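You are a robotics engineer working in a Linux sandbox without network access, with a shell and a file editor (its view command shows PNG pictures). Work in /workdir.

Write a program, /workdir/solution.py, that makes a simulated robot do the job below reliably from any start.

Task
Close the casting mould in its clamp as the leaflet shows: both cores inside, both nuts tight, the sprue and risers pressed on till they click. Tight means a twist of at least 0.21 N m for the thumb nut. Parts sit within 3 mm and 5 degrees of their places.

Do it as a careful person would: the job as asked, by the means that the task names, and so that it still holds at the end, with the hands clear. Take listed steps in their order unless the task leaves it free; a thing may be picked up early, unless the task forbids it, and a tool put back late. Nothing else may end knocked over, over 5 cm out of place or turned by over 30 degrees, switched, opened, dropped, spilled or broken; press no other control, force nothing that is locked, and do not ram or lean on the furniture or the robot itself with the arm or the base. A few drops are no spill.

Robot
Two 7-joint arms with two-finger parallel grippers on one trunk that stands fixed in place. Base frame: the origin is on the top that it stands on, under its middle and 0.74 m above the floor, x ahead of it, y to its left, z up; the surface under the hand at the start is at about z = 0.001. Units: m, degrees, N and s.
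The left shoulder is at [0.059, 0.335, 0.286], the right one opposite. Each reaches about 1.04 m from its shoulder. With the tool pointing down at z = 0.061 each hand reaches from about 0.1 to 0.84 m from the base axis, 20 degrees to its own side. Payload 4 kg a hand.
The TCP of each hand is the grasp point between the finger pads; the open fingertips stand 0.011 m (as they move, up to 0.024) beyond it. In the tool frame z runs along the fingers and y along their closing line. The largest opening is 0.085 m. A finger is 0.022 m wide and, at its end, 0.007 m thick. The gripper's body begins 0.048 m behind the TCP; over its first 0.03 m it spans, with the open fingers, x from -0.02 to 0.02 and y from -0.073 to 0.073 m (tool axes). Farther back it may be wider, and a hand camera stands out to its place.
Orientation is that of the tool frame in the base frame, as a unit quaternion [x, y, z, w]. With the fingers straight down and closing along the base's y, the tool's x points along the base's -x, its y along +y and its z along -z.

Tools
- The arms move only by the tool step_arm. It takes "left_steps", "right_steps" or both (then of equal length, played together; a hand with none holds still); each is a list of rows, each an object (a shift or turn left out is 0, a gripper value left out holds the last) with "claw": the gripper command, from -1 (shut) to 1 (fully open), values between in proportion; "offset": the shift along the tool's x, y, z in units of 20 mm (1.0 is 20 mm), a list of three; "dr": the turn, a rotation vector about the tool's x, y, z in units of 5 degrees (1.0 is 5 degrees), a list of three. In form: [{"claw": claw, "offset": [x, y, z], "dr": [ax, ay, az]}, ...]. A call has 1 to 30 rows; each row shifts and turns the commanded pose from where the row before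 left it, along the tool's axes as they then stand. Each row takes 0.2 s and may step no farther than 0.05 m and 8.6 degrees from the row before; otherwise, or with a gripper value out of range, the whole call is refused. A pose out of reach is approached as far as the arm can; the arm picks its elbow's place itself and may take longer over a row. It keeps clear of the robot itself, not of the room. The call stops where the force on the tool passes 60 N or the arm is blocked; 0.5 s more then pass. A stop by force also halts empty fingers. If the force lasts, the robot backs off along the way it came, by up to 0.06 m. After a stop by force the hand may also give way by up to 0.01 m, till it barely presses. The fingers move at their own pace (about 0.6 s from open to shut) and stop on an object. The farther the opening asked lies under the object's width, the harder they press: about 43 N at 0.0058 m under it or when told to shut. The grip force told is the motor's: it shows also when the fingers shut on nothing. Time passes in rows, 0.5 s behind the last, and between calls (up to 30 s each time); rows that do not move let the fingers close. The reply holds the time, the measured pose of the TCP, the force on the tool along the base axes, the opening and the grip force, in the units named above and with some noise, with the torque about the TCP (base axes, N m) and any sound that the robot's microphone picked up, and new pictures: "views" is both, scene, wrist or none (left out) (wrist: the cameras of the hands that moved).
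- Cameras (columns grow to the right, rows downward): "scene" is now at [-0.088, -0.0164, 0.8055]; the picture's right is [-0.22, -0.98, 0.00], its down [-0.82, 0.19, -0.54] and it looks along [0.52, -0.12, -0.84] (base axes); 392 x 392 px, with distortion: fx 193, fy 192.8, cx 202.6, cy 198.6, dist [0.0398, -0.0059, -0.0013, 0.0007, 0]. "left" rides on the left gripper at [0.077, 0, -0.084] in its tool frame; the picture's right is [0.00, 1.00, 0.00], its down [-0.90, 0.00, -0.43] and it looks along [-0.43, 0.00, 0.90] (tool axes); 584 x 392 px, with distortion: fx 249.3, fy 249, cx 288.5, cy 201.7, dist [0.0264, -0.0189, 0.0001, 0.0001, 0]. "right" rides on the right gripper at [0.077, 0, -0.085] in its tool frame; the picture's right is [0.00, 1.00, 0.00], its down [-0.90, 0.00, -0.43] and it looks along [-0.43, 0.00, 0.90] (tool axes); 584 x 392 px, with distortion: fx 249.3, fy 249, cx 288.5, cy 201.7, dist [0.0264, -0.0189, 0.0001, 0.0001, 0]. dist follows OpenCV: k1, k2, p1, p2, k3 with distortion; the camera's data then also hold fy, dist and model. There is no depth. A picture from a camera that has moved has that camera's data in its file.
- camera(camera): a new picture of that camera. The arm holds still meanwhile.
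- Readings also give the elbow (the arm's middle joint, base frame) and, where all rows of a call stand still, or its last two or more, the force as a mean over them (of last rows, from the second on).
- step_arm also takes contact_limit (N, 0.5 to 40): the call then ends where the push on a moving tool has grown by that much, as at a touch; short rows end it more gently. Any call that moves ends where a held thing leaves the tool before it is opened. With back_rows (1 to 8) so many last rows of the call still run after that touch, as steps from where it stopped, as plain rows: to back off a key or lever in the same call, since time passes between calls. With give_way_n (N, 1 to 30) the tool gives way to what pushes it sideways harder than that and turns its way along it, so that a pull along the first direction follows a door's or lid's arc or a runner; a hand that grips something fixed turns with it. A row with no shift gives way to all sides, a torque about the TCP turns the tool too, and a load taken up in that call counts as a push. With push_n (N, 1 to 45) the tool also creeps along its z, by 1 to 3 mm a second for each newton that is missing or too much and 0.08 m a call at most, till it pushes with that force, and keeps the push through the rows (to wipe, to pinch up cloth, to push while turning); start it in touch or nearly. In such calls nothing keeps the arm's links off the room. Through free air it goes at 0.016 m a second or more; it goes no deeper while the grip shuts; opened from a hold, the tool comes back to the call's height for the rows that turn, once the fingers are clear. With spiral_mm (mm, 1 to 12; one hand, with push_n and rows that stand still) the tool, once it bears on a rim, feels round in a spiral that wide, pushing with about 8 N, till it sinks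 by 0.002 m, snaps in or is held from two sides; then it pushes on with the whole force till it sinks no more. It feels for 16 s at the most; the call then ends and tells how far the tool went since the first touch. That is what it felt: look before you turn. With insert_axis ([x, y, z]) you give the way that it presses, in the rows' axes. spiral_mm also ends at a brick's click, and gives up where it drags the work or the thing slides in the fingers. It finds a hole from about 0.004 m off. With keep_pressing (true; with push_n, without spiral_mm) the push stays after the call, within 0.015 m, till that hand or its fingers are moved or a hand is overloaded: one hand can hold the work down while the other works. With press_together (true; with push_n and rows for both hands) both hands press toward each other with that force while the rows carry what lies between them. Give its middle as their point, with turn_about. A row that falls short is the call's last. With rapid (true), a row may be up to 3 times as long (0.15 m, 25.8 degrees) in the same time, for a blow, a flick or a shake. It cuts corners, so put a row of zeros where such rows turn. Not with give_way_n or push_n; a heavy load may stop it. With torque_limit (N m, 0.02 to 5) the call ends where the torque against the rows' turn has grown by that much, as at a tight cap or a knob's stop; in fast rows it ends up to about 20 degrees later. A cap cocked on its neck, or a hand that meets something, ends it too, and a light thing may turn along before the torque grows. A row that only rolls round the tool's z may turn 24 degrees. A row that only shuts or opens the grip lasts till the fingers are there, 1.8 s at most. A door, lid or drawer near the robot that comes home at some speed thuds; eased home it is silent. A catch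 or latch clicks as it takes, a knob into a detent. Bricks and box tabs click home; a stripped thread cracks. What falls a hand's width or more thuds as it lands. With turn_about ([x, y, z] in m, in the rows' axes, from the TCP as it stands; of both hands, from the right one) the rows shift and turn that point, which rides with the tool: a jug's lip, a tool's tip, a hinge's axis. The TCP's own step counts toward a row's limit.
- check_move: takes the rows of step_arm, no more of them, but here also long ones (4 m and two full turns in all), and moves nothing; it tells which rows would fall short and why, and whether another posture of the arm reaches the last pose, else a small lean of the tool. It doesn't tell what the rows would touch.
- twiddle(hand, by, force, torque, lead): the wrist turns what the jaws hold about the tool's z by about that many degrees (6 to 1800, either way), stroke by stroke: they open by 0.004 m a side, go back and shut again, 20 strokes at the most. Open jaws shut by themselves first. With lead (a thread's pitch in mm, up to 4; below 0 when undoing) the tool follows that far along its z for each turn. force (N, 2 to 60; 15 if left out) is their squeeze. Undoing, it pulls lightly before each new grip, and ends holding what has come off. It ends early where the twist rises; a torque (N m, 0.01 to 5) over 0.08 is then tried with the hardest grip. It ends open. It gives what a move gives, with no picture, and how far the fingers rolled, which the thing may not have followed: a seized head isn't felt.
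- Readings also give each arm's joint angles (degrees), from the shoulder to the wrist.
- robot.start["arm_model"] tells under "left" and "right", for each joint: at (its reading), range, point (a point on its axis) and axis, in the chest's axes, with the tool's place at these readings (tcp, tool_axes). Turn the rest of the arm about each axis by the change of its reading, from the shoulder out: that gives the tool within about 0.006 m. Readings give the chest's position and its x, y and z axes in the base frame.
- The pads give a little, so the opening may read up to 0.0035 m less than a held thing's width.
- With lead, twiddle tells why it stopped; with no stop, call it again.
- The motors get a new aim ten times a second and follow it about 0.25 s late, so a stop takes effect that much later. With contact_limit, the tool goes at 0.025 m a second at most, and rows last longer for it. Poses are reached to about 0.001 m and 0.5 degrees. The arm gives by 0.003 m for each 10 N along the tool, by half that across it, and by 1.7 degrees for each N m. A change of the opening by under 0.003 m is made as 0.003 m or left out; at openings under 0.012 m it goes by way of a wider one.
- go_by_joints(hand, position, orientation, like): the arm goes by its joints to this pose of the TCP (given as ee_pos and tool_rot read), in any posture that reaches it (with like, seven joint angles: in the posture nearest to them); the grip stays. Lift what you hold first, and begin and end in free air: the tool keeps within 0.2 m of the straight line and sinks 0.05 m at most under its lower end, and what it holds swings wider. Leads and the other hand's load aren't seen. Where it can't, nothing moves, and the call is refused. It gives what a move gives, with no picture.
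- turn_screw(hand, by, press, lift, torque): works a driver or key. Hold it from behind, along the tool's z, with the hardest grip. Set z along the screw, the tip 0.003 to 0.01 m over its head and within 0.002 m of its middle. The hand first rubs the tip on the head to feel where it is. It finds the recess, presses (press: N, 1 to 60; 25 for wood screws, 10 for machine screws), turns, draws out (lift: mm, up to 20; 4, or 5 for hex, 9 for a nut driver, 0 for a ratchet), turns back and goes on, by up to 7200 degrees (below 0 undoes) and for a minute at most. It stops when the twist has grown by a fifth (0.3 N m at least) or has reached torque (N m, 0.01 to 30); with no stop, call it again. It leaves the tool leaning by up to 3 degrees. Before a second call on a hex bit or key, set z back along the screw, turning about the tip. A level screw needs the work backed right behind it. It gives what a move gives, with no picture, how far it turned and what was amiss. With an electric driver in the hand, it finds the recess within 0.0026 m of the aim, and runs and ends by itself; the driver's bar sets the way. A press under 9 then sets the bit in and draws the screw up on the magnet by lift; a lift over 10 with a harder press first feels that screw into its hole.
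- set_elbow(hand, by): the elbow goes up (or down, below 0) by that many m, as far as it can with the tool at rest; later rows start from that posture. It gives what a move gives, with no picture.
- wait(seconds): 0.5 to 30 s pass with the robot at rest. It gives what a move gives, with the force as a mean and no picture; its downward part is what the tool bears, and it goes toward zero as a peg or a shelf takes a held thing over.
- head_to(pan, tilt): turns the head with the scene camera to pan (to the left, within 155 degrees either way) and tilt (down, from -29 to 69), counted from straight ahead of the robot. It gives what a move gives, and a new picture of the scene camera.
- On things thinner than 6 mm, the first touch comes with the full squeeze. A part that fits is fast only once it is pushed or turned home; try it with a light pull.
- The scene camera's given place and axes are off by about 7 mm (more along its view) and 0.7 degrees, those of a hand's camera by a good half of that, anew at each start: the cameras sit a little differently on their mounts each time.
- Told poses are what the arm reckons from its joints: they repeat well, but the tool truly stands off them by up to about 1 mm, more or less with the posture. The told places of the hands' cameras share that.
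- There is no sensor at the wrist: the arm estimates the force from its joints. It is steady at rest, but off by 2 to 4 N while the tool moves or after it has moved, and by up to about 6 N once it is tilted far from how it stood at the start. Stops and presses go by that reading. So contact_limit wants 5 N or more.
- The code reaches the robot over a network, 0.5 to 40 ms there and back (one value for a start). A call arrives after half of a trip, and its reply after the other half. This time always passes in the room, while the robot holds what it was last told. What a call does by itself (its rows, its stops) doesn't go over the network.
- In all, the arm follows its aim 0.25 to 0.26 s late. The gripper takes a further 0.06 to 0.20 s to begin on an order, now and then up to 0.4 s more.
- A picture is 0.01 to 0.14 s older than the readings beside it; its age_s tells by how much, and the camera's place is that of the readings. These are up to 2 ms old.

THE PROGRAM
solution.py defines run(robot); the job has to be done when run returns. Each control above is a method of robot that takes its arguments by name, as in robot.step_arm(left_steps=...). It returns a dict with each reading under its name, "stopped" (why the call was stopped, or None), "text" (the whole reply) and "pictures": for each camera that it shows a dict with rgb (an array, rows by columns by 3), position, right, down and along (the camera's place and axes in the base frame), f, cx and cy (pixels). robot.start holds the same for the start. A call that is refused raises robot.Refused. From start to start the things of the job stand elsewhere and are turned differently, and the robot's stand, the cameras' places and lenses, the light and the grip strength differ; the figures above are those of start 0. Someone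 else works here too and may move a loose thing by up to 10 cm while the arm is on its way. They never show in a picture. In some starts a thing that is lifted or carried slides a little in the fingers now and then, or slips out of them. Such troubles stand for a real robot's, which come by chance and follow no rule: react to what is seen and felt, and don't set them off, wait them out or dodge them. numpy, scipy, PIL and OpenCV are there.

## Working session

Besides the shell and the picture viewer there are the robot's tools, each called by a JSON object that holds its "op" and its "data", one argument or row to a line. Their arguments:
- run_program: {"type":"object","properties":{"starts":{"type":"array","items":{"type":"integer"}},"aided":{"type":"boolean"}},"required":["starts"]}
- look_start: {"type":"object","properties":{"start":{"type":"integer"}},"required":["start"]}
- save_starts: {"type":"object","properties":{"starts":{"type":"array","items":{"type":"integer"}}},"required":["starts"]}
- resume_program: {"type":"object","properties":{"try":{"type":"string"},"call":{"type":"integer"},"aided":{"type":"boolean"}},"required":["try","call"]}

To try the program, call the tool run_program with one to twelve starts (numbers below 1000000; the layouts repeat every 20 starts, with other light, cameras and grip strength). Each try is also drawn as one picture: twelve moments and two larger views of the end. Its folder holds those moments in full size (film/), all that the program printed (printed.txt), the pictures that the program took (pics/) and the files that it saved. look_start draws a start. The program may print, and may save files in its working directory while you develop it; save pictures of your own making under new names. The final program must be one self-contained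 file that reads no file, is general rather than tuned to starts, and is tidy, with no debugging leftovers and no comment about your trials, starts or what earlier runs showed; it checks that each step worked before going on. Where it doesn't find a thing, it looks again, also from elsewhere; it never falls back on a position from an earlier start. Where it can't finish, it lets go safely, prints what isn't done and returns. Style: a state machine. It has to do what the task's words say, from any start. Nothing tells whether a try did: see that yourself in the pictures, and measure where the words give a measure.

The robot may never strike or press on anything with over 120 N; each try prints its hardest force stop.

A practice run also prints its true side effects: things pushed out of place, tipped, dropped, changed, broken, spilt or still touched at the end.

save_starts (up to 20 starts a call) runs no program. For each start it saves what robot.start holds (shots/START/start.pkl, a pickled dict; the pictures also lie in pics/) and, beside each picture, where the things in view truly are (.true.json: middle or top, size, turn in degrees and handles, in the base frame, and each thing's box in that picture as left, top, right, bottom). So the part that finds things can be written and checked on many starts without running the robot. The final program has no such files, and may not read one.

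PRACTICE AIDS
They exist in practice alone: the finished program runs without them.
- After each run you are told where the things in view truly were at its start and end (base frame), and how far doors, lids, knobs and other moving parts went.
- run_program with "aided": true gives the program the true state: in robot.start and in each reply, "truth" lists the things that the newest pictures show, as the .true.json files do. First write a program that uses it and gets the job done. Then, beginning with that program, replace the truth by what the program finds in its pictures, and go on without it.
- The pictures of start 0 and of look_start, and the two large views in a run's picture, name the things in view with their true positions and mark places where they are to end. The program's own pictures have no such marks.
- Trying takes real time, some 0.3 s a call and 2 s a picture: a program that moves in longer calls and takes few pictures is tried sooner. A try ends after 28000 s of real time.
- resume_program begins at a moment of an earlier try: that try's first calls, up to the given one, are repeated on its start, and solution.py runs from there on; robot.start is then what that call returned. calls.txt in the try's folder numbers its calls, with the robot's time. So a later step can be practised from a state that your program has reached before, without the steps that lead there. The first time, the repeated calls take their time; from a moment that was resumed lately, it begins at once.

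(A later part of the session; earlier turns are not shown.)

{"op": "run_program", "data": {
  "starts": [64,65,66,67,68,69,70,71,72,73,74,75]
}}

```text
start 64: the program ran to its end; ended at 1234 s after 749 calls; force stops 0; side effects: none; picture: runs/041_start64/film.png
truly, at the start (base frame, m): lower mould half middle [0.142, 0.18, 0.014], turned -100.0 degrees; window core middle [0.229, -0.119, 0.014], turned -7.0 degrees; window core middle [0.345, -0.071, 0.014], turned -59.0 degrees; upper mould half middle [0.261, 0.252, 0.016], turned -49.0 degrees; clamp bar middle [0.171, -0.042, 0.011], turned 97.0 degrees; thumb nut middle [0.367, 0.198, 0.01], turned 138.0 degrees; vent riser middle [0.394, -0.057, 0.009], turned -48.0 degrees; thumb nut middle [0.278, -0.154, 0.01], turned 127.0 degrees; vent riser middle [0.229, 0.154, 0.009], turned 71.0 degrees; pouring sprue middle [0.189, 0.1, 0.017], turned -174.0 degrees; mould leaflet middle [0.542, 0.045, 0.133], turned -90.0 degrees; loft floor middle [0.343, -0.296, 0.019], turned -87.0 degrees; sluice gate middle [0.248, -0.276, 0.022], turned -94.0 degrees; short stone wall middle [0.178, -0.251, 0.026], turned 0.0 degrees; model coal wagon middle [0.318, 0.375, 0.016], turned -94.0 degrees; short stone wall middle [0.178, -0.301, 0.026], turned 0.0 degrees
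truly, at the end (base frame, m): lower mould half middle [0.288, 0.045, 0.024], turned -90.0 degrees; upper mould half middle [0.288, 0.045, 0.046], turned -90.0 degrees; clamp bar middle [0.287, 0.045, 0.069], turned 90.0 degrees; thumb nut middle [0.288, -0.013, 0.078], turned 117.0 degrees; vent riser middle [0.287, 0.072, 0.087], turned -40.0 degrees; thumb nut middle [0.288, 0.103, 0.078], turned 63.0 degrees; vent riser middle [0.288, 0.018, 0.087], turned 7.0 degrees; pouring sprue middle [0.287, 0.045, 0.09], turned 12.0 degrees; model steam engine middle [0.318, 0.475, 0.022], turned -85.0 degrees; scenic mill base middle [0.273, -0.581, 0.027], turned -90.0 degrees; model poplar tree middle [0.283, -0.411, 0.039], turned -85.0 degrees; watermill leaflet middle [0.542, -0.581, 0.133], turned -90.0 degrees; model lamp post middle [0.393, 0.485, 0.027], turned -90.0 degrees; scenic river base middle [0.293, 0.685, 0.01], turned -90.0 degrees; viaduct leaflet middle [0.542, 0.685, 0.133], turned -90.0 degrees; long brick parapet middle [0.25, 0.42, 0.011], turned -90.0 degrees
carry: the right arm fell short of its goal (stopped in row 8 (right hand): the held thing left the tool; the commanded pose is now the measured one)
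check: the upper mould half is not seen to be in its seat
carry: the right arm fell short of its goal (stopped in row 5 (right hand): the held thing left the tool; the commanded pose is now the measured one)
The mould is closed.

start 65: the program ran to its end; ended at 889 s after 543 calls; force stops 0; side effects: none; picture: runs/041_start65/film.png
truly, at the start (base frame, m): lower mould half middle [0.268, 0.222, 0.014], turned 21.0 degrees; window core middle [0.427, -0.105, 0.014], turned 65.0 degrees; window core middle [0.373, 0.17, 0.014], turned 116.0 degrees; upper mould half middle [0.462, 0.177, 0.016], turned -28.0 degrees; clamp bar middle [0.221, -0.05, 0.011], turned 179.0 degrees; thumb nut middle [0.473, 0.024, 0.01], turned -155.0 degrees; vent riser middle [0.263, -0.123, 0.009], turned -16.0 degrees; thumb nut middle [0.305, 0.035, 0.01], turned -21.0 degrees; vent riser middle [0.368, -0.128, 0.009], turned 100.0 degrees; pouring sprue middle [0.491, -0.122, 0.017], turned -18.0 degrees; model coal wagon middle [0.418, 0.375, 0.016], turned -94.0 degrees; model railway signal middle [0.493, 0.399, 0.028], turned -90.0 degrees; sluice gate middle [0.348, -0.276, 0.022], turned -94.0 degrees; loft floor middle [0.443, -0.296, 0.019], turned -87.0 degrees; short stone wall middle [0.278, -0.251, 0.026], turned 0.0 degrees; mould leaflet middle [0.642, 0.045, 0.133], turned -90.0 degrees
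truly, at the end (base frame, m): lower mould half middle [0.388, 0.045, 0.024], turned 90.0 degrees; upper mould half middle [0.387, 0.044, 0.046], turned -90.0 degrees; clamp bar middle [0.388, 0.045, 0.069], turned 90.0 degrees; thumb nut middle [0.388, 0.103, 0.078], turned 105.0 degrees; vent riser middle [0.388, 0.018, 0.087], turned -56.0 degrees; thumb nut middle [0.388, -0.013, 0.078], turned -77.0 degrees; vent riser middle [0.388, 0.072, 0.087], turned -102.0 degrees; pouring sprue middle [0.388, 0.045, 0.09], turned -19.0 degrees; scenic mill base middle [0.373, -0.581, 0.027], turned -90.0 degrees; millstone middle [0.253, -0.511, 0.008], turned -90.0 degrees; model poplar tree middle [0.383, -0.411, 0.039], turned -85.0 degrees; model steam engine middle [0.418, 0.475, 0.022], turned -85.0 degrees; stone window wall middle [0.298, -0.391, 0.026], turned -92.0 degrees; long brick parapet middle [0.308, 0.42, 0.011], turned -89.0 degrees; stone door wall middle [0.248, -0.391, 0.026], turned -88.0 degrees; viaduct deck middle [0.263, 0.685, 0.013], turned -90.0 degrees
The mould is closed.

start 66: the program ran to its end; ended at 981 s after 604 calls; force stops 0; side effects: none; picture: runs/041_start66/film.png
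truly, at the start (base frame, m): lower mould half middle [0.228, 0.096, 0.014], turned -58.0 degrees; window core middle [0.358, -0.244, 0.014], turned -147.0 degrees; window core middle [0.452, -0.134, 0.014], turned -126.0 degrees; upper mould half middle [0.341, 0.074, 0.016], turned -59.0 degrees; clamp bar middle [0.217, -0.188, 0.011], turned -79.0 degrees; thumb nut middle [0.41, -0.354, 0.008], turned -84.0 degrees; vent riser middle [0.237, -0.06, 0.009], turned -164.0 degrees; thumb nut middle [0.413, -0.087, 0.01], turned -32.0 degrees; vent riser middle [0.436, -0.203, 0.009], turned 145.0 degrees; pouring sprue middle [0.434, -0.006, 0.017], turned 106.0 degrees; mould leaflet middle [0.601, -0.132, 0.133], turned -90.0 degrees; loft floor middle [0.393, -0.446, 0.019], turned -87.0 degrees; model poplar tree middle [0.333, -0.561, 0.039], turned -85.0 degrees; sluice gate middle [0.298, -0.426, 0.022], turned -94.0 degrees; model railway signal middle [0.443, 0.249, 0.028], turned -90.0 degrees; model coal wagon middle [0.368, 0.225, 0.016], turned -94.0 degrees
truly, at the end (base frame, m): lower mould half middle [0.338, -0.105, 0.024], turned -90.0 degrees; upper mould half middle [0.337, -0.105, 0.046], turned -90.0 degrees; clamp bar middle [0.338, -0.106, 0.069], turned -90.0 degrees; thumb nut middle [0.338, -0.163, 0.078], turned -142.0 degrees; vent riser middle [0.338, -0.133, 0.087], turned -103.0 degrees; thumb nut middle [0.338, -0.047, 0.078], turned -160.0 degrees; vent riser middle [0.338, -0.079, 0.087], turned -101.0 degrees; pouring sprue middle [0.338, -0.106, 0.09], turned -8.0 degrees; model poplar tree middle [0.333, -0.561, 0.039], turned -85.0 degrees; stone window wall middle [0.248, -0.541, 0.026], turned -92.0 degrees; scenic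 river base middle [0.343, 0.535, 0.01], turned -90.0 degrees; stone door wall middle [0.198, -0.541, 0.026], turned -88.0 degrees; short stone wall middle [0.228, -0.451, 0.026], turned 0.0 degrees; sluice gate middle [0.298, -0.426, 0.022], turned -94.0 degrees; viaduct deck middle [0.213, 0.535, 0.013], turned -90.0 degrees; loft floor middle [0.393, -0.446, 0.019], turned -87.0 degrees
approach: the core is no longer where it was
The mould is closed.

start 67: the program ran to its end; ended at 924 s after 565 calls; force stops 0; side effects: none; picture: runs/041_start67/film.png
truly, at the start (base frame, m): lower mould half middle [0.294, 0.044, 0.014], turned -92.0 degrees; window core middle [0.202, -0.108, 0.014], turned -46.0 degrees; window core middle [0.435, -0.019, 0.014], turned -151.0 degrees; upper mould half middle [0.385, 0.143, 0.016], turned 167.0 degrees; clamp bar middle [0.215, -0.25, 0.011], turned 98.0 degrees; thumb nut middle [0.411, -0.136, 0.01], turned 88.0 degrees; vent riser middle [0.365, 0.056, 0.009], turned 92.0 degrees; thumb nut middle [0.354, -0.253, 0.01], turned 156.0 degrees; vent riser middle [0.229, -0.004, 0.009], turned 60.0 degrees; pouring sprue middle [0.286, -0.239, 0.017], turned -41.0 degrees; model coal wagon middle [0.368, 0.225, 0.016], turned -94.0 degrees; mould leaflet middle [0.6, -0.118, 0.133], turned -90.0 degrees; model railway signal middle [0.443, 0.249, 0.028], turned -90.0 degrees; long brick parapet middle [0.3, 0.27, 0.011], turned -90.0 degrees; long brick parapet middle [0.258, 0.27, 0.011], turned -89.0 degrees; model steam engine middle [0.368, 0.325, 0.022], turned -85.0 degrees
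truly, at the end (base frame, m): lower mould half middle [0.338, -0.105, 0.024], turned -90.0 degrees; upper mould half middle [0.338, -0.105, 0.046], turned -90.0 degrees; clamp bar middle [0.337, -0.106, 0.069], turned 90.0 degrees; thumb nut middle [0.338, -0.047, 0.078], turned -23.0 degrees; vent riser middle [0.337, -0.079, 0.087], turned -101.0 degrees; thumb nut middle [0.338, -0.163, 0.078], turned 100.0 degrees; vent riser middle [0.337, -0.133, 0.087], turned -55.0 degrees; pouring sprue middle [0.337, -0.106, 0.09], turned -44.0 degrees; model poplar tree middle [0.333, -0.561, 0.039], turned -85.0 degrees; stone window wall middle [0.248, -0.541, 0.026], turned -92.0 degrees; stone door wall middle [0.198, -0.541, 0.026], turned -88.0 degrees; scenic river base middle [0.343, 0.535, 0.01], turned -90.0 degrees; short stone wall middle [0.228, -0.451, 0.026], turned 0.0 degrees; sluice gate middle [0.298, -0.426, 0.022], turned -94.0 degrees; viaduct deck middle [0.213, 0.535, 0.013], turned -90.0 degrees; loft floor middle [0.393, -0.446, 0.019], turned -87.0 degrees
The mould is closed.

start 68: the program ran to its end; ended at 1023 s after 590 calls; force stops 0; side effects: none; picture: runs/041_start68/film.png
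truly, at the start (base frame, m): lower mould half middle [0.29, 0.128, 0.014], turned -30.0 degrees; window core middle [0.403, -0.241, 0.014], turned 66.0 degrees; window core middle [0.49, -0.112, 0.014], turned -54.0 degrees; upper mould half middle [0.444, 0.115, 0.016], turned 13.0 degrees; clamp bar middle [0.227, -0.167, 0.011], turned -7.0 degrees; thumb nut middle [0.463, 0.046, 0.01], turned -157.0 degrees; vent riser middle [0.489, -0.039, 0.009], turned 40.0 degrees; thumb nut middle [0.28, -0.084, 0.01], turned -174.0 degrees; vent riser middle [0.439, -0.075, 0.009], turned -122.0 degrees; pouring sprue middle [0.44, -0.18, 0.017], turned -176.0 degrees; loft floor middle [0.443, -0.396, 0.019], turned -87.0 degrees; sluice gate middle [0.348, -0.376, 0.022], turned -94.0 degrees; mould leaflet middle [0.647, -0.011, 0.133], turned -89.0 degrees; model coal wagon middle [0.418, 0.275, 0.016], turned -94.0 degrees; short stone wall middle [0.278, -0.351, 0.026], turned 0.0 degrees; model railway signal middle [0.493, 0.299, 0.028], turned -90.0 degrees
truly, at the end (base frame, m): lower mould half middle [0.388, -0.055, 0.024], turned -91.0 degrees; upper mould half middle [0.388, -0.055, 0.046], turned 89.0 degrees; clamp bar middle [0.388, -0.056, 0.069], turned -90.0 degrees; thumb nut middle [0.388, -0.113, 0.078], turned 104.0 degrees; vent riser middle [0.388, -0.083, 0.087], turned -35.0 degrees; thumb nut middle [0.388, 0.003, 0.078], turned 110.0 degrees; vent riser middle [0.388, -0.029, 0.087], turned -37.0 degrees; pouring sprue middle [0.388, -0.056, 0.09], turned -44.0 degrees; model poplar tree middle [0.383, -0.511, 0.039], turned -85.0 degrees; stone window wall middle [0.298, -0.491, 0.026], turned -92.0 degrees; stone door wall middle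 [0.248, -0.491, 0.026], turned -88.0 degrees; viaduct deck middle [0.263, 0.585, 0.013], turned -90.0 degrees; millstone middle [0.253, -0.611, 0.008], turned -90.0 degrees; scenic river base middle [0.393, 0.585, 0.01], turned -90.0 degrees; short stone wall middle [0.278, -0.401, 0.026], turned 0.0 degrees; scenic mill base middle [0.373, -0.681, 0.027], turned -90.0 degrees
The mould is closed.

start 69: the program ran to its end; ended at 909 s after 552 calls; force stops 0; side effects: none; picture: runs/041_start69/film.png
truly, at the start (base frame, m): lower mould half middle [0.22, 0.173, 0.014], turned -102.0 degrees; window core middle [0.301, 0.15, 0.014], turned -109.0 degrees; window core middle [0.431, -0.163, 0.014], turned 171.0 degrees; upper mould half middle [0.381, 0.2, 0.016], turned 145.0 degrees; clamp bar middle [0.24, -0.124, 0.011], turned -51.0 degrees; thumb nut middle [0.23, -0.003, 0.01], turned 129.0 degrees; vent riser middle [0.351, -0.171, 0.009], turned -59.0 degrees; thumb nut middle [0.416, -0.075, 0.01], turned 27.0 degrees; vent riser middle [0.287, 0.068, 0.009], turned 21.0 degrees; pouring sprue middle [0.487, 0.156, 0.017], turned 89.0 degrees; mould leaflet middle [0.647, 0.117, 0.133], turned -89.0 degrees; sluice gate middle [0.348, -0.276, 0.022], turned -94.0 degrees; short stone wall middle [0.278, -0.251, 0.026], turned 0.0 degrees; short stone wall middle [0.278, -0.301, 0.026], turned 0.0 degrees; loft floor middle [0.443, -0.296, 0.019], turned -87.0 degrees; model poplar tree middle [0.383, -0.411, 0.039], turned -85.0 degrees
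truly, at the end (base frame, m): lower mould half middle [0.388, 0.045, 0.024], turned -90.0 degrees; upper mould half middle [0.387, 0.045, 0.046], turned 90.0 degrees; clamp bar middle [0.388, 0.044, 0.069], turned -90.0 degrees; thumb nut middle [0.388, 0.103, 0.078], turned 33.0 degrees; vent riser middle [0.388, 0.071, 0.087], turned -23.0 degrees; thumb nut middle [0.388, -0.013, 0.078], turned -36.0 degrees; vent riser middle [0.388, 0.017, 0.087], turned -99.0 degrees; pouring sprue middle [0.388, 0.044, 0.09], turned 15.0 degrees; scenic mill base middle [0.373, -0.581, 0.027], turned -90.0 degrees; model poplar tree middle [0.383, -0.411, 0.039], turned -85.0 degrees; millstone middle [0.253, -0.511, 0.008], turned -90.0 degrees; model steam engine middle [0.418, 0.475, 0.022], turned -85.0 degrees; stone window wall middle [0.298, -0.391, 0.026], turned -92.0 degrees; long brick parapet middle [0.308, 0.42, 0.011], turned -89.0 degrees; stone door wall middle [0.248, -0.391, 0.026], turned -88.0 degrees; viaduct deck middle [0.263, 0.685, 0.013], turned -90.0 degrees
The mould is closed.

start 70: the program ran to its end; ended at 976 s after 577 calls; force stops 0; side effects: none; picture: runs/041_start70/film.png
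truly, at the start (base frame, m): lower mould half middle [0.216, 0.171, 0.014], turned -7.0 degrees; window core middle [0.471, -0.129, 0.014], turned 42.0 degrees; window core middle [0.469, -0.092, 0.014], turned -15.0 degrees; upper mould half middle [0.449, 0.201, 0.016], turned 47.0 degrees; clamp bar middle [0.228, -0.209, 0.011], turned 166.0 degrees; thumb nut middle [0.501, 0.013, 0.01], turned 86.0 degrees; vent riser middle [0.224, -0.047, 0.009], turned 51.0 degrees; thumb nut middle [0.229, 0.1, 0.01], turned -76.0 degrees; vent riser middle [0.239, 0.037, 0.009], turned -46.0 degrees; pouring sprue middle [0.4, 0.098, 0.017], turned 163.0 degrees; model coal wagon middle [0.418, 0.325, 0.016], turned -94.0 degrees; loft floor middle [0.443, -0.346, 0.019], turned -87.0 degrees; model railway signal middle [0.493, 0.349, 0.028], turned -90.0 degrees; sluice gate middle [0.348, -0.326, 0.022], turned -94.0 degrees; mould leaflet middle [0.647, -0.005, 0.133], turned -91.0 degrees; long brick parapet middle [0.35, 0.37, 0.011], turned -90.0 degrees
truly, at the end (base frame, m): lower mould half middle [0.388, -0.005, 0.024], turned 90.0 degrees; upper mould half middle [0.387, -0.005, 0.046], turned 90.0 degrees; clamp bar middle [0.387, -0.005, 0.069], turned 90.0 degrees; thumb nut middle [0.388, 0.053, 0.078], turned -9.0 degrees; vent riser middle [0.387, -0.032, 0.087], turned -51.0 degrees; thumb nut middle [0.388, -0.063, 0.078], turned -153.0 degrees; vent riser middle [0.387, 0.022, 0.087], turned 114.0 degrees; pouring sprue middle [0.387, -0.005, 0.09], turned 56.0 degrees; model poplar tree middle [0.383, -0.461, 0.039], turned -85.0 degrees; stone window wall middle [0.298, -0.441, 0.026], turned -92.0 degrees; millstone middle [0.253, -0.561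, 0.008], turned -90.0 degrees; stone door wall middle [0.248, -0.441, 0.026], turned -88.0 degrees; viaduct deck middle [0.263, 0.635, 0.013], turned -90.0 degrees; scenic mill base middle [0.373, -0.631, 0.027], turned -90.0 degrees; scenic river base middle [0.393, 0.635, 0.01], turned -90.0 degrees; model steam engine middle [0.418, 0.425, 0.022], turned -85.0 degrees
The mould is closed.

start 71: the program ran to its end; ended at 1057 s after 637 calls; force stops 0; side effects: none; picture: runs/041_start71/film.png
truly, at the start (base frame, m): lower mould half middle [0.213, 0.06, 0.014], turned -82.0 degrees; window core middle [0.466, -0.033, 0.014], turned 49.0 degrees; window core middle [0.509, 0.099, 0.014], turned 43.0 degrees; upper mould half middle [0.285, 0.262, 0.016], turned 158.0 degrees; clamp bar middle [0.211, -0.143, 0.011], turned 18.0 degrees; thumb nut middle [0.474, -0.136, 0.01], turned 37.0 degrees; vent riser middle [0.268, 0.174, 0.009], turned -130.0 degrees; thumb nut middle [0.483, 0.056, 0.01], turned -164.0 degrees; vent riser middle [0.321, -0.108, 0.009], turned 15.0 degrees; pouring sprue middle [0.296, 0.019, 0.017], turned -61.0 degrees; mould leaflet middle [0.642, 0.045, 0.133], turned -90.0 degrees; model coal wagon middle [0.418, 0.375, 0.016], turned -94.0 degrees; sluice gate middle [0.348, -0.276, 0.022], turned -94.0 degrees; model railway signal middle [0.493, 0.399, 0.028], turned -90.0 degrees; loft floor middle [0.443, -0.296, 0.019], turned -87.0 degrees; short stone wall middle [0.278, -0.251, 0.026], turned 0.0 degrees
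truly, at the end (base frame, m): lower mould half middle [0.388, 0.045, 0.024], turned -90.0 degrees; upper mould half middle [0.388, 0.045, 0.046], turned 90.0 degrees; clamp bar middle [0.388, 0.045, 0.069], turned -90.0 degrees; thumb nut middle [0.388, -0.013, 0.078], turned -44.0 degrees; vent riser middle [0.388, 0.072, 0.087], turned 86.0 degrees; thumb nut middle [0.388, 0.103, 0.078], turned 82.0 degrees; vent riser middle [0.388, 0.018, 0.087], turned -54.0 degrees; pouring sprue middle [0.388, 0.045, 0.09], turned -15.0 degrees; scenic mill base middle [0.373, -0.581, 0.027], turned -90.0 degrees; millstone middle [0.253, -0.511, 0.008], turned -90.0 degrees; model poplar tree middle [0.383, -0.411, 0.039], turned -85.0 degrees; model steam engine middle [0.418, 0.475, 0.022], turned -85.0 degrees; stone window wall middle [0.298, -0.391, 0.026], turned -92.0 degrees; stone door wall middle [0.248, -0.391, 0.026], turned -88.0 degrees; long brick parapet middle [0.308, 0.42, 0.011], turned -89.0 degrees; viaduct deck middle [0.263, 0.685, 0.013], turned -90.0 degrees
approach: the clamp bar does not lie as it seemed to
carry: the right arm fell short of its goal (stopped in row 9 (right hand): the held thing left the tool; the commanded pose is now the measured one)
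The mould is closed.

start 72: the program ran to its end; ended at 945 s after 571 calls; force stops 0; side effects: none; picture: runs/041_start72/film.png
truly, at the start (base frame, m): lower mould half middle [0.448, -0.005, 0.014], turned -78.0 degrees; window core middle [0.424, 0.124, 0.014], turned -48.0 degrees; window core middle [0.379, 0.137, 0.014], turned 42.0 degrees; upper mould half middle [0.288, 0.153, 0.016], turned 19.0 degrees; clamp bar middle [0.243, -0.077, 0.011], turned 93.0 degrees; thumb nut middle [0.182, -0.14, 0.01], turned 36.0 degrees; vent riser middle [0.261, 0.055, 0.009], turned -128.0 degrees; thumb nut middle [0.384, -0.223, 0.01], turned -77.0 degrees; vent riser middle [0.312, -0.172, 0.009], turned 174.0 degrees; pouring sprue middle [0.427, -0.141, 0.017], turned -166.0 degrees; model railway signal middle [0.443, 0.349, 0.028], turned -90.0 degrees; mould leaflet middle [0.598, -0.007, 0.133], turned -90.0 degrees; model coal wagon middle [0.368, 0.325, 0.016], turned -94.0 degrees; loft floor middle [0.393, -0.346, 0.019], turned -87.0 degrees; sluice gate middle [0.298, -0.326, 0.022], turned -94.0 degrees; model lamp post middle [0.443, 0.435, 0.027], turned -90.0 degrees
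truly, at the end (base frame, m): lower mould half middle [0.338, -0.005, 0.024], turned -90.0 degrees; upper mould half middle [0.338, -0.005, 0.046], turned 90.0 degrees; clamp bar middle [0.337, -0.005, 0.069], turned 90.0 degrees; thumb nut middle [0.338, 0.053, 0.078], turned -30.0 degrees; vent riser middle [0.337, 0.022, 0.087], turned -69.0 degrees; thumb nut middle [0.338, -0.063, 0.078], turned -141.0 degrees; vent riser middle [0.337, -0.032, 0.087], turned -110.0 degrees; pouring sprue middle [0.337, -0.005, 0.09], turned -42.0 degrees; model poplar tree middle [0.333, -0.461, 0.039], turned -85.0 degrees; scenic river base middle [0.343, 0.635, 0.01], turned -90.0 degrees; scenic mill base middle [0.323, -0.631, 0.027], turned -90.0 degrees; stone window wall middle [0.248, -0.441, 0.026], turned -92.0 degrees; model steam engine middle [0.368, 0.425, 0.022], turned -85.0 degrees; viaduct deck middle [0.213, 0.635, 0.013], turned -90.0 degrees; millstone middle [0.203, -0.561, 0.008], turned -90.0 degrees; stone door wall middle [0.198, -0.441, 0.026], turned -88.0 degrees
The mould is closed.

start 73: the program ran to its end; ended at 1415 s after 824 calls; force stops 0; side effects: none; picture: runs/041_start73/film.png
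truly, at the start (base frame, m): lower mould half middle [0.241, 0.17, 0.014], turned -56.0 degrees; window core middle [0.336, 0.123, 0.014], turned 28.0 degrees; window core middle [0.413, -0.148, 0.014], turned 7.0 degrees; upper mould half middle [0.162, 0.024, 0.015], turned 37.0 degrees; clamp bar middle [0.197, -0.091, 0.011], turned 12.0 degrees; thumb nut middle [0.295, -0.254, 0.009], turned 146.0 degrees; vent riser middle [0.243, 0.047, 0.009], turned 138.0 degrees; thumb nut middle [0.316, -0.129, 0.01], turned -110.0 degrees; vent riser middle [0.439, 0.055, 0.009], turned 174.0 degrees; pouring sprue middle [0.444, -0.204, 0.017], turned 135.0 degrees; model coal wagon middle [0.368, 0.325, 0.016], turned -94.0 degrees; model railway signal middle [0.443, 0.349, 0.028], turned -90.0 degrees; mould leaflet middle [0.597, 0.01, 0.133], turned -89.0 degrees; long brick parapet middle [0.3, 0.37, 0.011], turned -90.0 degrees; loft floor middle [0.393, -0.346, 0.019], turned -87.0 degrees; sluice gate middle [0.298, -0.326, 0.022], turned -94.0 degrees
truly, at the end (base frame, m): lower mould half middle [0.338, -0.005, 0.024], turned -90.0 degrees; upper mould half middle [0.338, -0.005, 0.046], turned 90.0 degrees; clamp bar middle [0.338, -0.004, 0.069], turned 91.0 degrees; thumb nut middle [0.419, -0.071, 0.01], turned 53.0 degrees; vent riser middle [0.243, 0.047, 0.009], turned 138.0 degrees; thumb nut middle [0.338, 0.053, 0.085], turned -96.0 degrees; vent riser middle [0.439, 0.055, 0.009], turned 174.0 degrees; pouring sprue middle [0.444, -0.204, 0.017], turned 135.0 degrees; model poplar tree middle [0.333, -0.461, 0.039], turned -85.0 degrees; stone window wall middle [0.248, -0.441, 0.026], turned -92.0 degrees; scenic mill base middle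 [0.323, -0.631, 0.027], turned -90.0 degrees; scenic river base middle [0.343, 0.635, 0.01], turned -90.0 degrees; model steam engine middle [0.368, 0.425, 0.022], turned -85.0 degrees; millstone middle [0.203, -0.561, 0.008], turned -90.0 degrees; viaduct deck middle [0.213, 0.635, 0.013], turned -90.0 degrees; stone door wall middle [0.198, -0.441, 0.026], turned -88.0 degrees
check: the upper mould half is not seen to be in its seat
carry: the left arm fell short of its goal (stopped in row 4 (left hand): the held thing left the tool; the commanded pose is now the measured one)
carry: the left arm fell short of its goal (stopped in row 5 (left hand): the held thing left the tool; the commanded pose is now the measured one)
inspect: the left arm fell short of its goal (None)
recover: it found no way there; nothing moved
approach: the thumb nut is no longer where it was
grasp: the thumb nut is not between the fingers
check: the thumb nut is not seen to be in its seat
grasp: the thumb nut is not between the fingers
check: the thumb nut is not seen to be in its seat
grasp: the thumb nut is not between the fingers
choose: no way to take the thumb nut
choose: no way to take the thumb nut
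Not done: thumb nut not fitted; sprue not fitted; riser not fitted; riser not fitted; nuts not tight

start 74: the program ran to its end; ended at 977 s after 575 calls; force stops 0; side effects: none; picture: runs/041_start74/film.png
truly, at the start (base frame, m): lower mould half middle [0.245, 0.017, 0.014], turned -85.0 degrees; window core middle [0.314, -0.224, 0.014], turned -40.0 degrees; window core middle [0.441, -0.289, 0.014], turned -150.0 degrees; upper mould half middle [0.433, 0.021, 0.016], turned 4.0 degrees; clamp bar middle [0.206, -0.313, 0.011], turned -129.0 degrees; thumb nut middle [0.238, -0.072, 0.01], turned 164.0 degrees; vent riser middle [0.411, -0.229, 0.009], turned -58.0 degrees; thumb nut middle [0.221, -0.189, 0.01], turned -121.0 degrees; vent riser middle [0.211, -0.125, 0.009], turned 1.0 degrees; pouring sprue middle [0.32, 0.031, 0.017], turned 38.0 degrees; mould leaflet middle [0.592, -0.105, 0.133], turned -90.0 degrees; model poplar tree middle [0.333, -0.561, 0.039], turned -85.0 degrees; loft floor middle [0.393, -0.446, 0.019], turned -87.0 degrees; sluice gate middle [0.298, -0.426, 0.022], turned -94.0 degrees; stone window wall middle [0.248, -0.541, 0.026], turned -92.0 degrees; short stone wall middle [0.228, -0.451, 0.026], turned 0.0 degrees
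truly, at the end (base frame, m): lower mould half middle [0.338, -0.105, 0.024], turned -90.0 degrees; upper mould half middle [0.338, -0.105, 0.046], turned 90.0 degrees; clamp bar middle [0.337, -0.105, 0.069], turned -90.0 degrees; thumb nut middle [0.338, -0.163, 0.078], turned 108.0 degrees; vent riser middle [0.337, -0.078, 0.087], turned -105.0 degrees; thumb nut middle [0.338, -0.047, 0.078], turned 152.0 degrees; vent riser middle [0.337, -0.132, 0.087], turned -53.0 degrees; pouring sprue middle [0.337, -0.105, 0.09], turned -69.0 degrees; model poplar tree middle [0.333, -0.561, 0.039], turned -85.0 degrees; stone window wall middle [0.248, -0.541, 0.026], turned -92.0 degrees; stone door wall middle [0.198, -0.541, 0.026], turned -88.0 degrees; scenic river base middle [0.343, 0.535, 0.01], turned -90.0 degrees; short stone wall middle [0.228, -0.451, 0.026], turned 0.0 degrees; sluice gate middle [0.298, -0.426, 0.022], turned -94.0 degrees; viaduct deck middle [0.213, 0.535, 0.013], turned -90.0 degrees; loft floor middle [0.393, -0.446, 0.019], turned -87.0 degrees
The mould is closed.

start 75: the program ran to its end; ended at 998 s after 602 calls; force stops 0; side effects: none; picture: runs/041_start75/film.png
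truly, at the start (base frame, m): lower mould half middle [0.118, 0.209, 0.014], turned 8.0 degrees; window core middle [0.33, -0.14, 0.014], turned -92.0 degrees; window core middle [0.363, 0.19, 0.014], turned -148.0 degrees; upper mould half middle [0.265, 0.159, 0.016], turned 131.0 degrees; clamp bar middle [0.19, -0.057, 0.011], turned -93.0 degrees; thumb nut middle [0.281, -0.172, 0.01], turned -55.0 degrees; vent riser middle [0.189, 0.078, 0.009], turned -75.0 degrees; thumb nut middle [0.374, -0.05, 0.01], turned 133.0 degrees; vent riser middle [0.215, -0.192, 0.009], turned -3.0 degrees; pouring sprue middle [0.39, 0.107, 0.017], turned -54.0 degrees; mould leaflet middle [0.549, 0.036, 0.133], turned -91.0 degrees; model railway signal middle [0.393, 0.349, 0.028], turned -90.0 degrees; model coal wagon middle [0.318, 0.325, 0.016], turned -94.0 degrees; model lamp post middle [0.393, 0.435, 0.027], turned -90.0 degrees; model steam engine middle [0.318, 0.425, 0.022], turned -85.0 degrees; long brick parapet middle [0.25, 0.37, 0.011], turned -90.0 degrees
truly, at the end (base frame, m): lower mould half middle [0.288, -0.005, 0.024], turned 90.0 degrees; upper mould half middle [0.288, -0.005, 0.046], turned 90.0 degrees; clamp bar middle [0.288, -0.004, 0.069], turned -90.0 degrees; thumb nut middle [0.288, -0.063, 0.078], turned -144.0 degrees; vent riser middle [0.288, 0.023, 0.087], turned 66.0 degrees; thumb nut middle [0.288, 0.053, 0.078], turned 79.0 degrees; vent riser middle [0.289, -0.031, 0.087], turned -7.0 degrees; pouring sprue middle [0.288, -0.004, 0.09], turned 73.0 degrees; model poplar tree middle [0.283, -0.461, 0.039], turned -85.0 degrees; scenic river base middle [0.293, 0.635, 0.01], turned -90.0 degrees; model steam engine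 middle [0.318, 0.425, 0.022], turned -85.0 degrees; scenic mill base middle [0.273, -0.631, 0.027], turned -90.0 degrees; viaduct leaflet middle [0.542, 0.635, 0.133], turned -90.0 degrees; watermill leaflet middle [0.542, -0.631, 0.133], turned -90.0 degrees; model lamp post middle [0.393, 0.435, 0.027], turned -90.0 degrees; stone window wall middle [0.198, -0.441, 0.026], turned -92.0 degrees
The mould is closed.
```

```bash
cd /workdir && ls runs/041_start73 runs/041_start73/pics | head -50 && cat runs/041_start73/printed.txt && wc -l runs/041_start73/calls.txt
```

```text
runs/041_start73:
calls.txt
film
film.png
pics
printed.txt
solution.py

runs/041_start73/pics:
000_left.json
000_left.png
000_right.json
000_right.png
000_scene.json
000_scene.png
010_left.json
010_left.png
012_left.json
012_left.png
014_left.json
014_left.png
017_left.json
017_left.png
019_left.json
019_left.png
022_left.json
022_left.png
027_right.json
027_right.png
029_right.json
029_right.png
032_right.json
032_right.png
034_right.json
034_right.png
039_right.json
039_right.png
044_right.json
044_right.png
049_right.json
049_right.png
053_right.json
053_right.png
056_right.json
056_right.png
066_right.json
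066_right.png
071_right.json
071_right.png
076_right.json
check: the upper mould half is not seen to be in its seat
carry: the left arm fell short of its goal (stopped in row 4 (left hand): the held thing left the tool; the commanded pose is now the measured one)
carry: the left arm fell short of its goal (stopped in row 5 (left hand): the held thing left the tool; the commanded pose is now the measured one)
inspect: the left arm fell short of its goal (None)
recover: it found no way there; nothing moved
approach: the thumb nut is no longer where it was
grasp: the thumb nut is not between the fingers
check: the thumb nut is not seen to be in its seat
grasp: the thumb nut is not between the fingers
check: the thumb nut is not seen to be in its seat
grasp: the thumb nut is not between the fingers
choose: no way to take the thumb nut
choose: no way to take the thumb nut
Not done: thumb nut not fitted; sprue not fitted; riser not fitted; riser not fitted; nuts not tight
823 runs/041_start73/calls.txt
```

View /workdir/runs/041_start73/film.png

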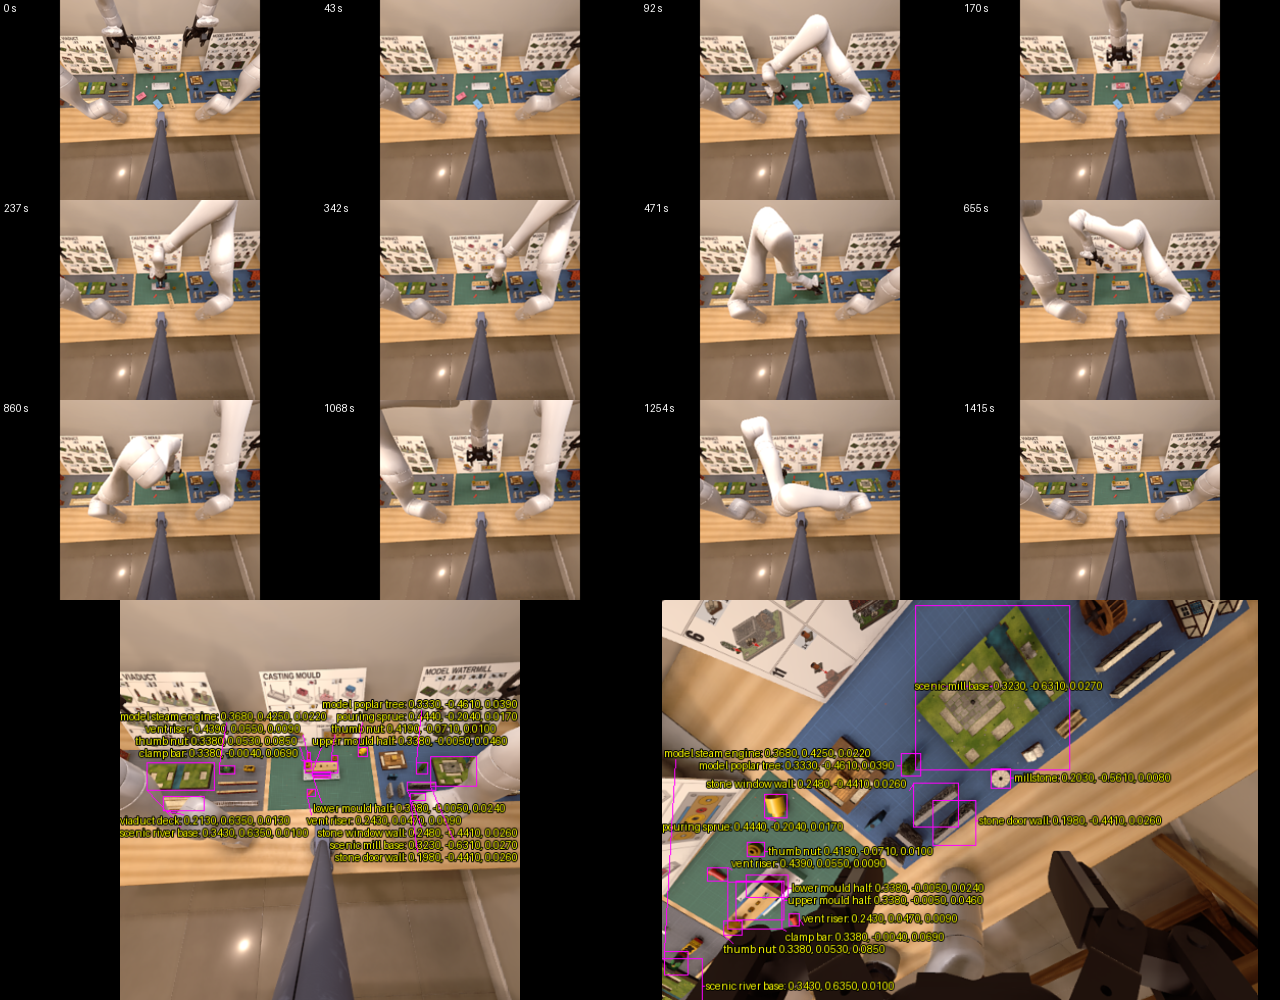

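```bash
cd /workdir && cp solution.py bak/solution_041.py && sed -n 1,3p runs/041_start73/calls.txt && awk 'NR>=380' runs/041_start73/calls.txt | cut -c1-150 | head -150
```

```text
1 0.7 s step_arm
2 1.7 s step_arm
3 9.3 s go_by_joints
380 651.7 s camera
381 651.8 s check_move
382 655.3 s step_arm
383 656.0 s step_arm
384 656.0 s camera
385 676.3 s step_arm
386 677.4 s step_arm
387 677.4 s check_move
388 678.6 s step_arm
389 683.1 s step_arm
390 683.2 s camera
391 684.8 s step_arm
392 686.1 s step_arm
393 687.6 s step_arm
394 689.2 s step_arm
395 689.3 s camera
396 690.4 s step_arm
397 694.0 s step_arm
398 694.0 s camera
399 695.4 s step_arm
400 696.7 s step_arm
401 698.0 s step_arm
402 699.4 s step_arm
403 701.5 s step_arm
404 702.6 s step_arm
405 703.7 s step_arm
406 703.8 s camera
407 704.7 s step_arm
408 706.0 s step_arm
409 706.1 s check_move
410 708.8 s step_arm
411 709.9 s step_arm
412 710.0 s camera
413 710.0 s check_move
414 713.5 s step_arm
415 714.3 s step_arm
416 714.3 s camera
417 714.4 s check_move
418 714.4 s check_move
419 714.4 s check_move
420 720.2 s step_arm
421 720.2 s check_move
422 725.9 s step_arm
423 726.6 s step_arm
424 726.6 s camera
425 736.5 s check_move
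426 738.1 s step_arm
427 741.5 s step_arm
428 741.5 s camera
429 742.7 s check_move
430 743.4 s step_arm
431 744.8 s step_arm
432 744.8 s camera
433 746.4 s step_arm
434 747.9 s step_arm
435 749.0 s step_arm
436 749.1 s camera
437 750.2 s step_arm
438 753.0 s step_arm
439 753.0 s camera
440 754.4 s step_arm
441 756.1 s step_arm
442 757.0 s step_arm
443 757.5 s check_move
444 759.8 s step_arm
445 760.9 s step_arm
446 760.9 s camera
447 761.9 s check_move
448 763.1 s step_arm
449 765.2 s step_arm
450 765.2 s camera
451 768.6 s check_move
452 769.4 s step_arm
453 770.3 s step_arm
454 770.3 s camera
455 771.8 s step_arm
456 773.5 s step_arm
457 774.6 s step_arm
458 774.7 s camera
459 775.8 s step_arm
460 779.4 s step_arm
461 779.4 s camera
462 780.8 s step_arm
463 782.5 s step_arm
464 783.6 s step_arm
465 786.6 s check_move
466 788.1 s step_arm
467 789.2 s step_arm
468 789.3 s camera
469 790.3 s check_move
470 791.9 s step_arm
471 793.5 s step_arm
472 793.5 s camera
473 796.6 s check_move
474 797.4 s step_arm
475 800.4 s step_arm
476 800.4 s camera
477 801.9 s step_arm
478 803.2 s step_arm
479 805.0 s step_arm
480 806.3 s step_arm
481 807.9 s step_arm
482 810.4 s step_arm
483 810.5 s check_move
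484 815.5 s step_arm
485 816.8 s step_arm
486 816.8 s camera
487 816.9 s check_move
488 820.4 s step_arm
489 821.1 s step_arm
490 821.2 s camera
491 821.2 s check_move
492 824.8 s step_arm
493 825.5 s step_arm
494 825.5 s camera
495 843.0 s step_arm
496 844.1 s step_arm
497 844.1 s check_move
498 845.3 s step_arm
499 849.8 s step_arm
500 849.9 s camera
501 851.4 s step_arm
502 852.8 s step_arm
503 854.3 s step_arm
504 855.4 s step_arm
505 855.4 s camera
506 856.6 s step_arm
507 860.1 s step_arm
508 860.1 s camera
509 861.5 s step_arm
510 862.9 s step_arm
511 864.2 s step_arm
512 865.5 s step_arm
513 867.6 s step_arm
514 868.8 s step_arm
515 869.9 s step_arm
516 869.9 s camera
517 871.0 s step_arm
518 872.4 s step_arm
519 874.3 s step_arm
520 884.8 s go_by_joints
521 884.9 s check_move
522 890.8 s step_arm
523 892.0 s step_arm
524 892.0 s camera
525 892.1 s check_move
526 895.6 s step_arm
527 896.3 s step_arm
528 896.3 s camera
529 896.4 s check_move
```

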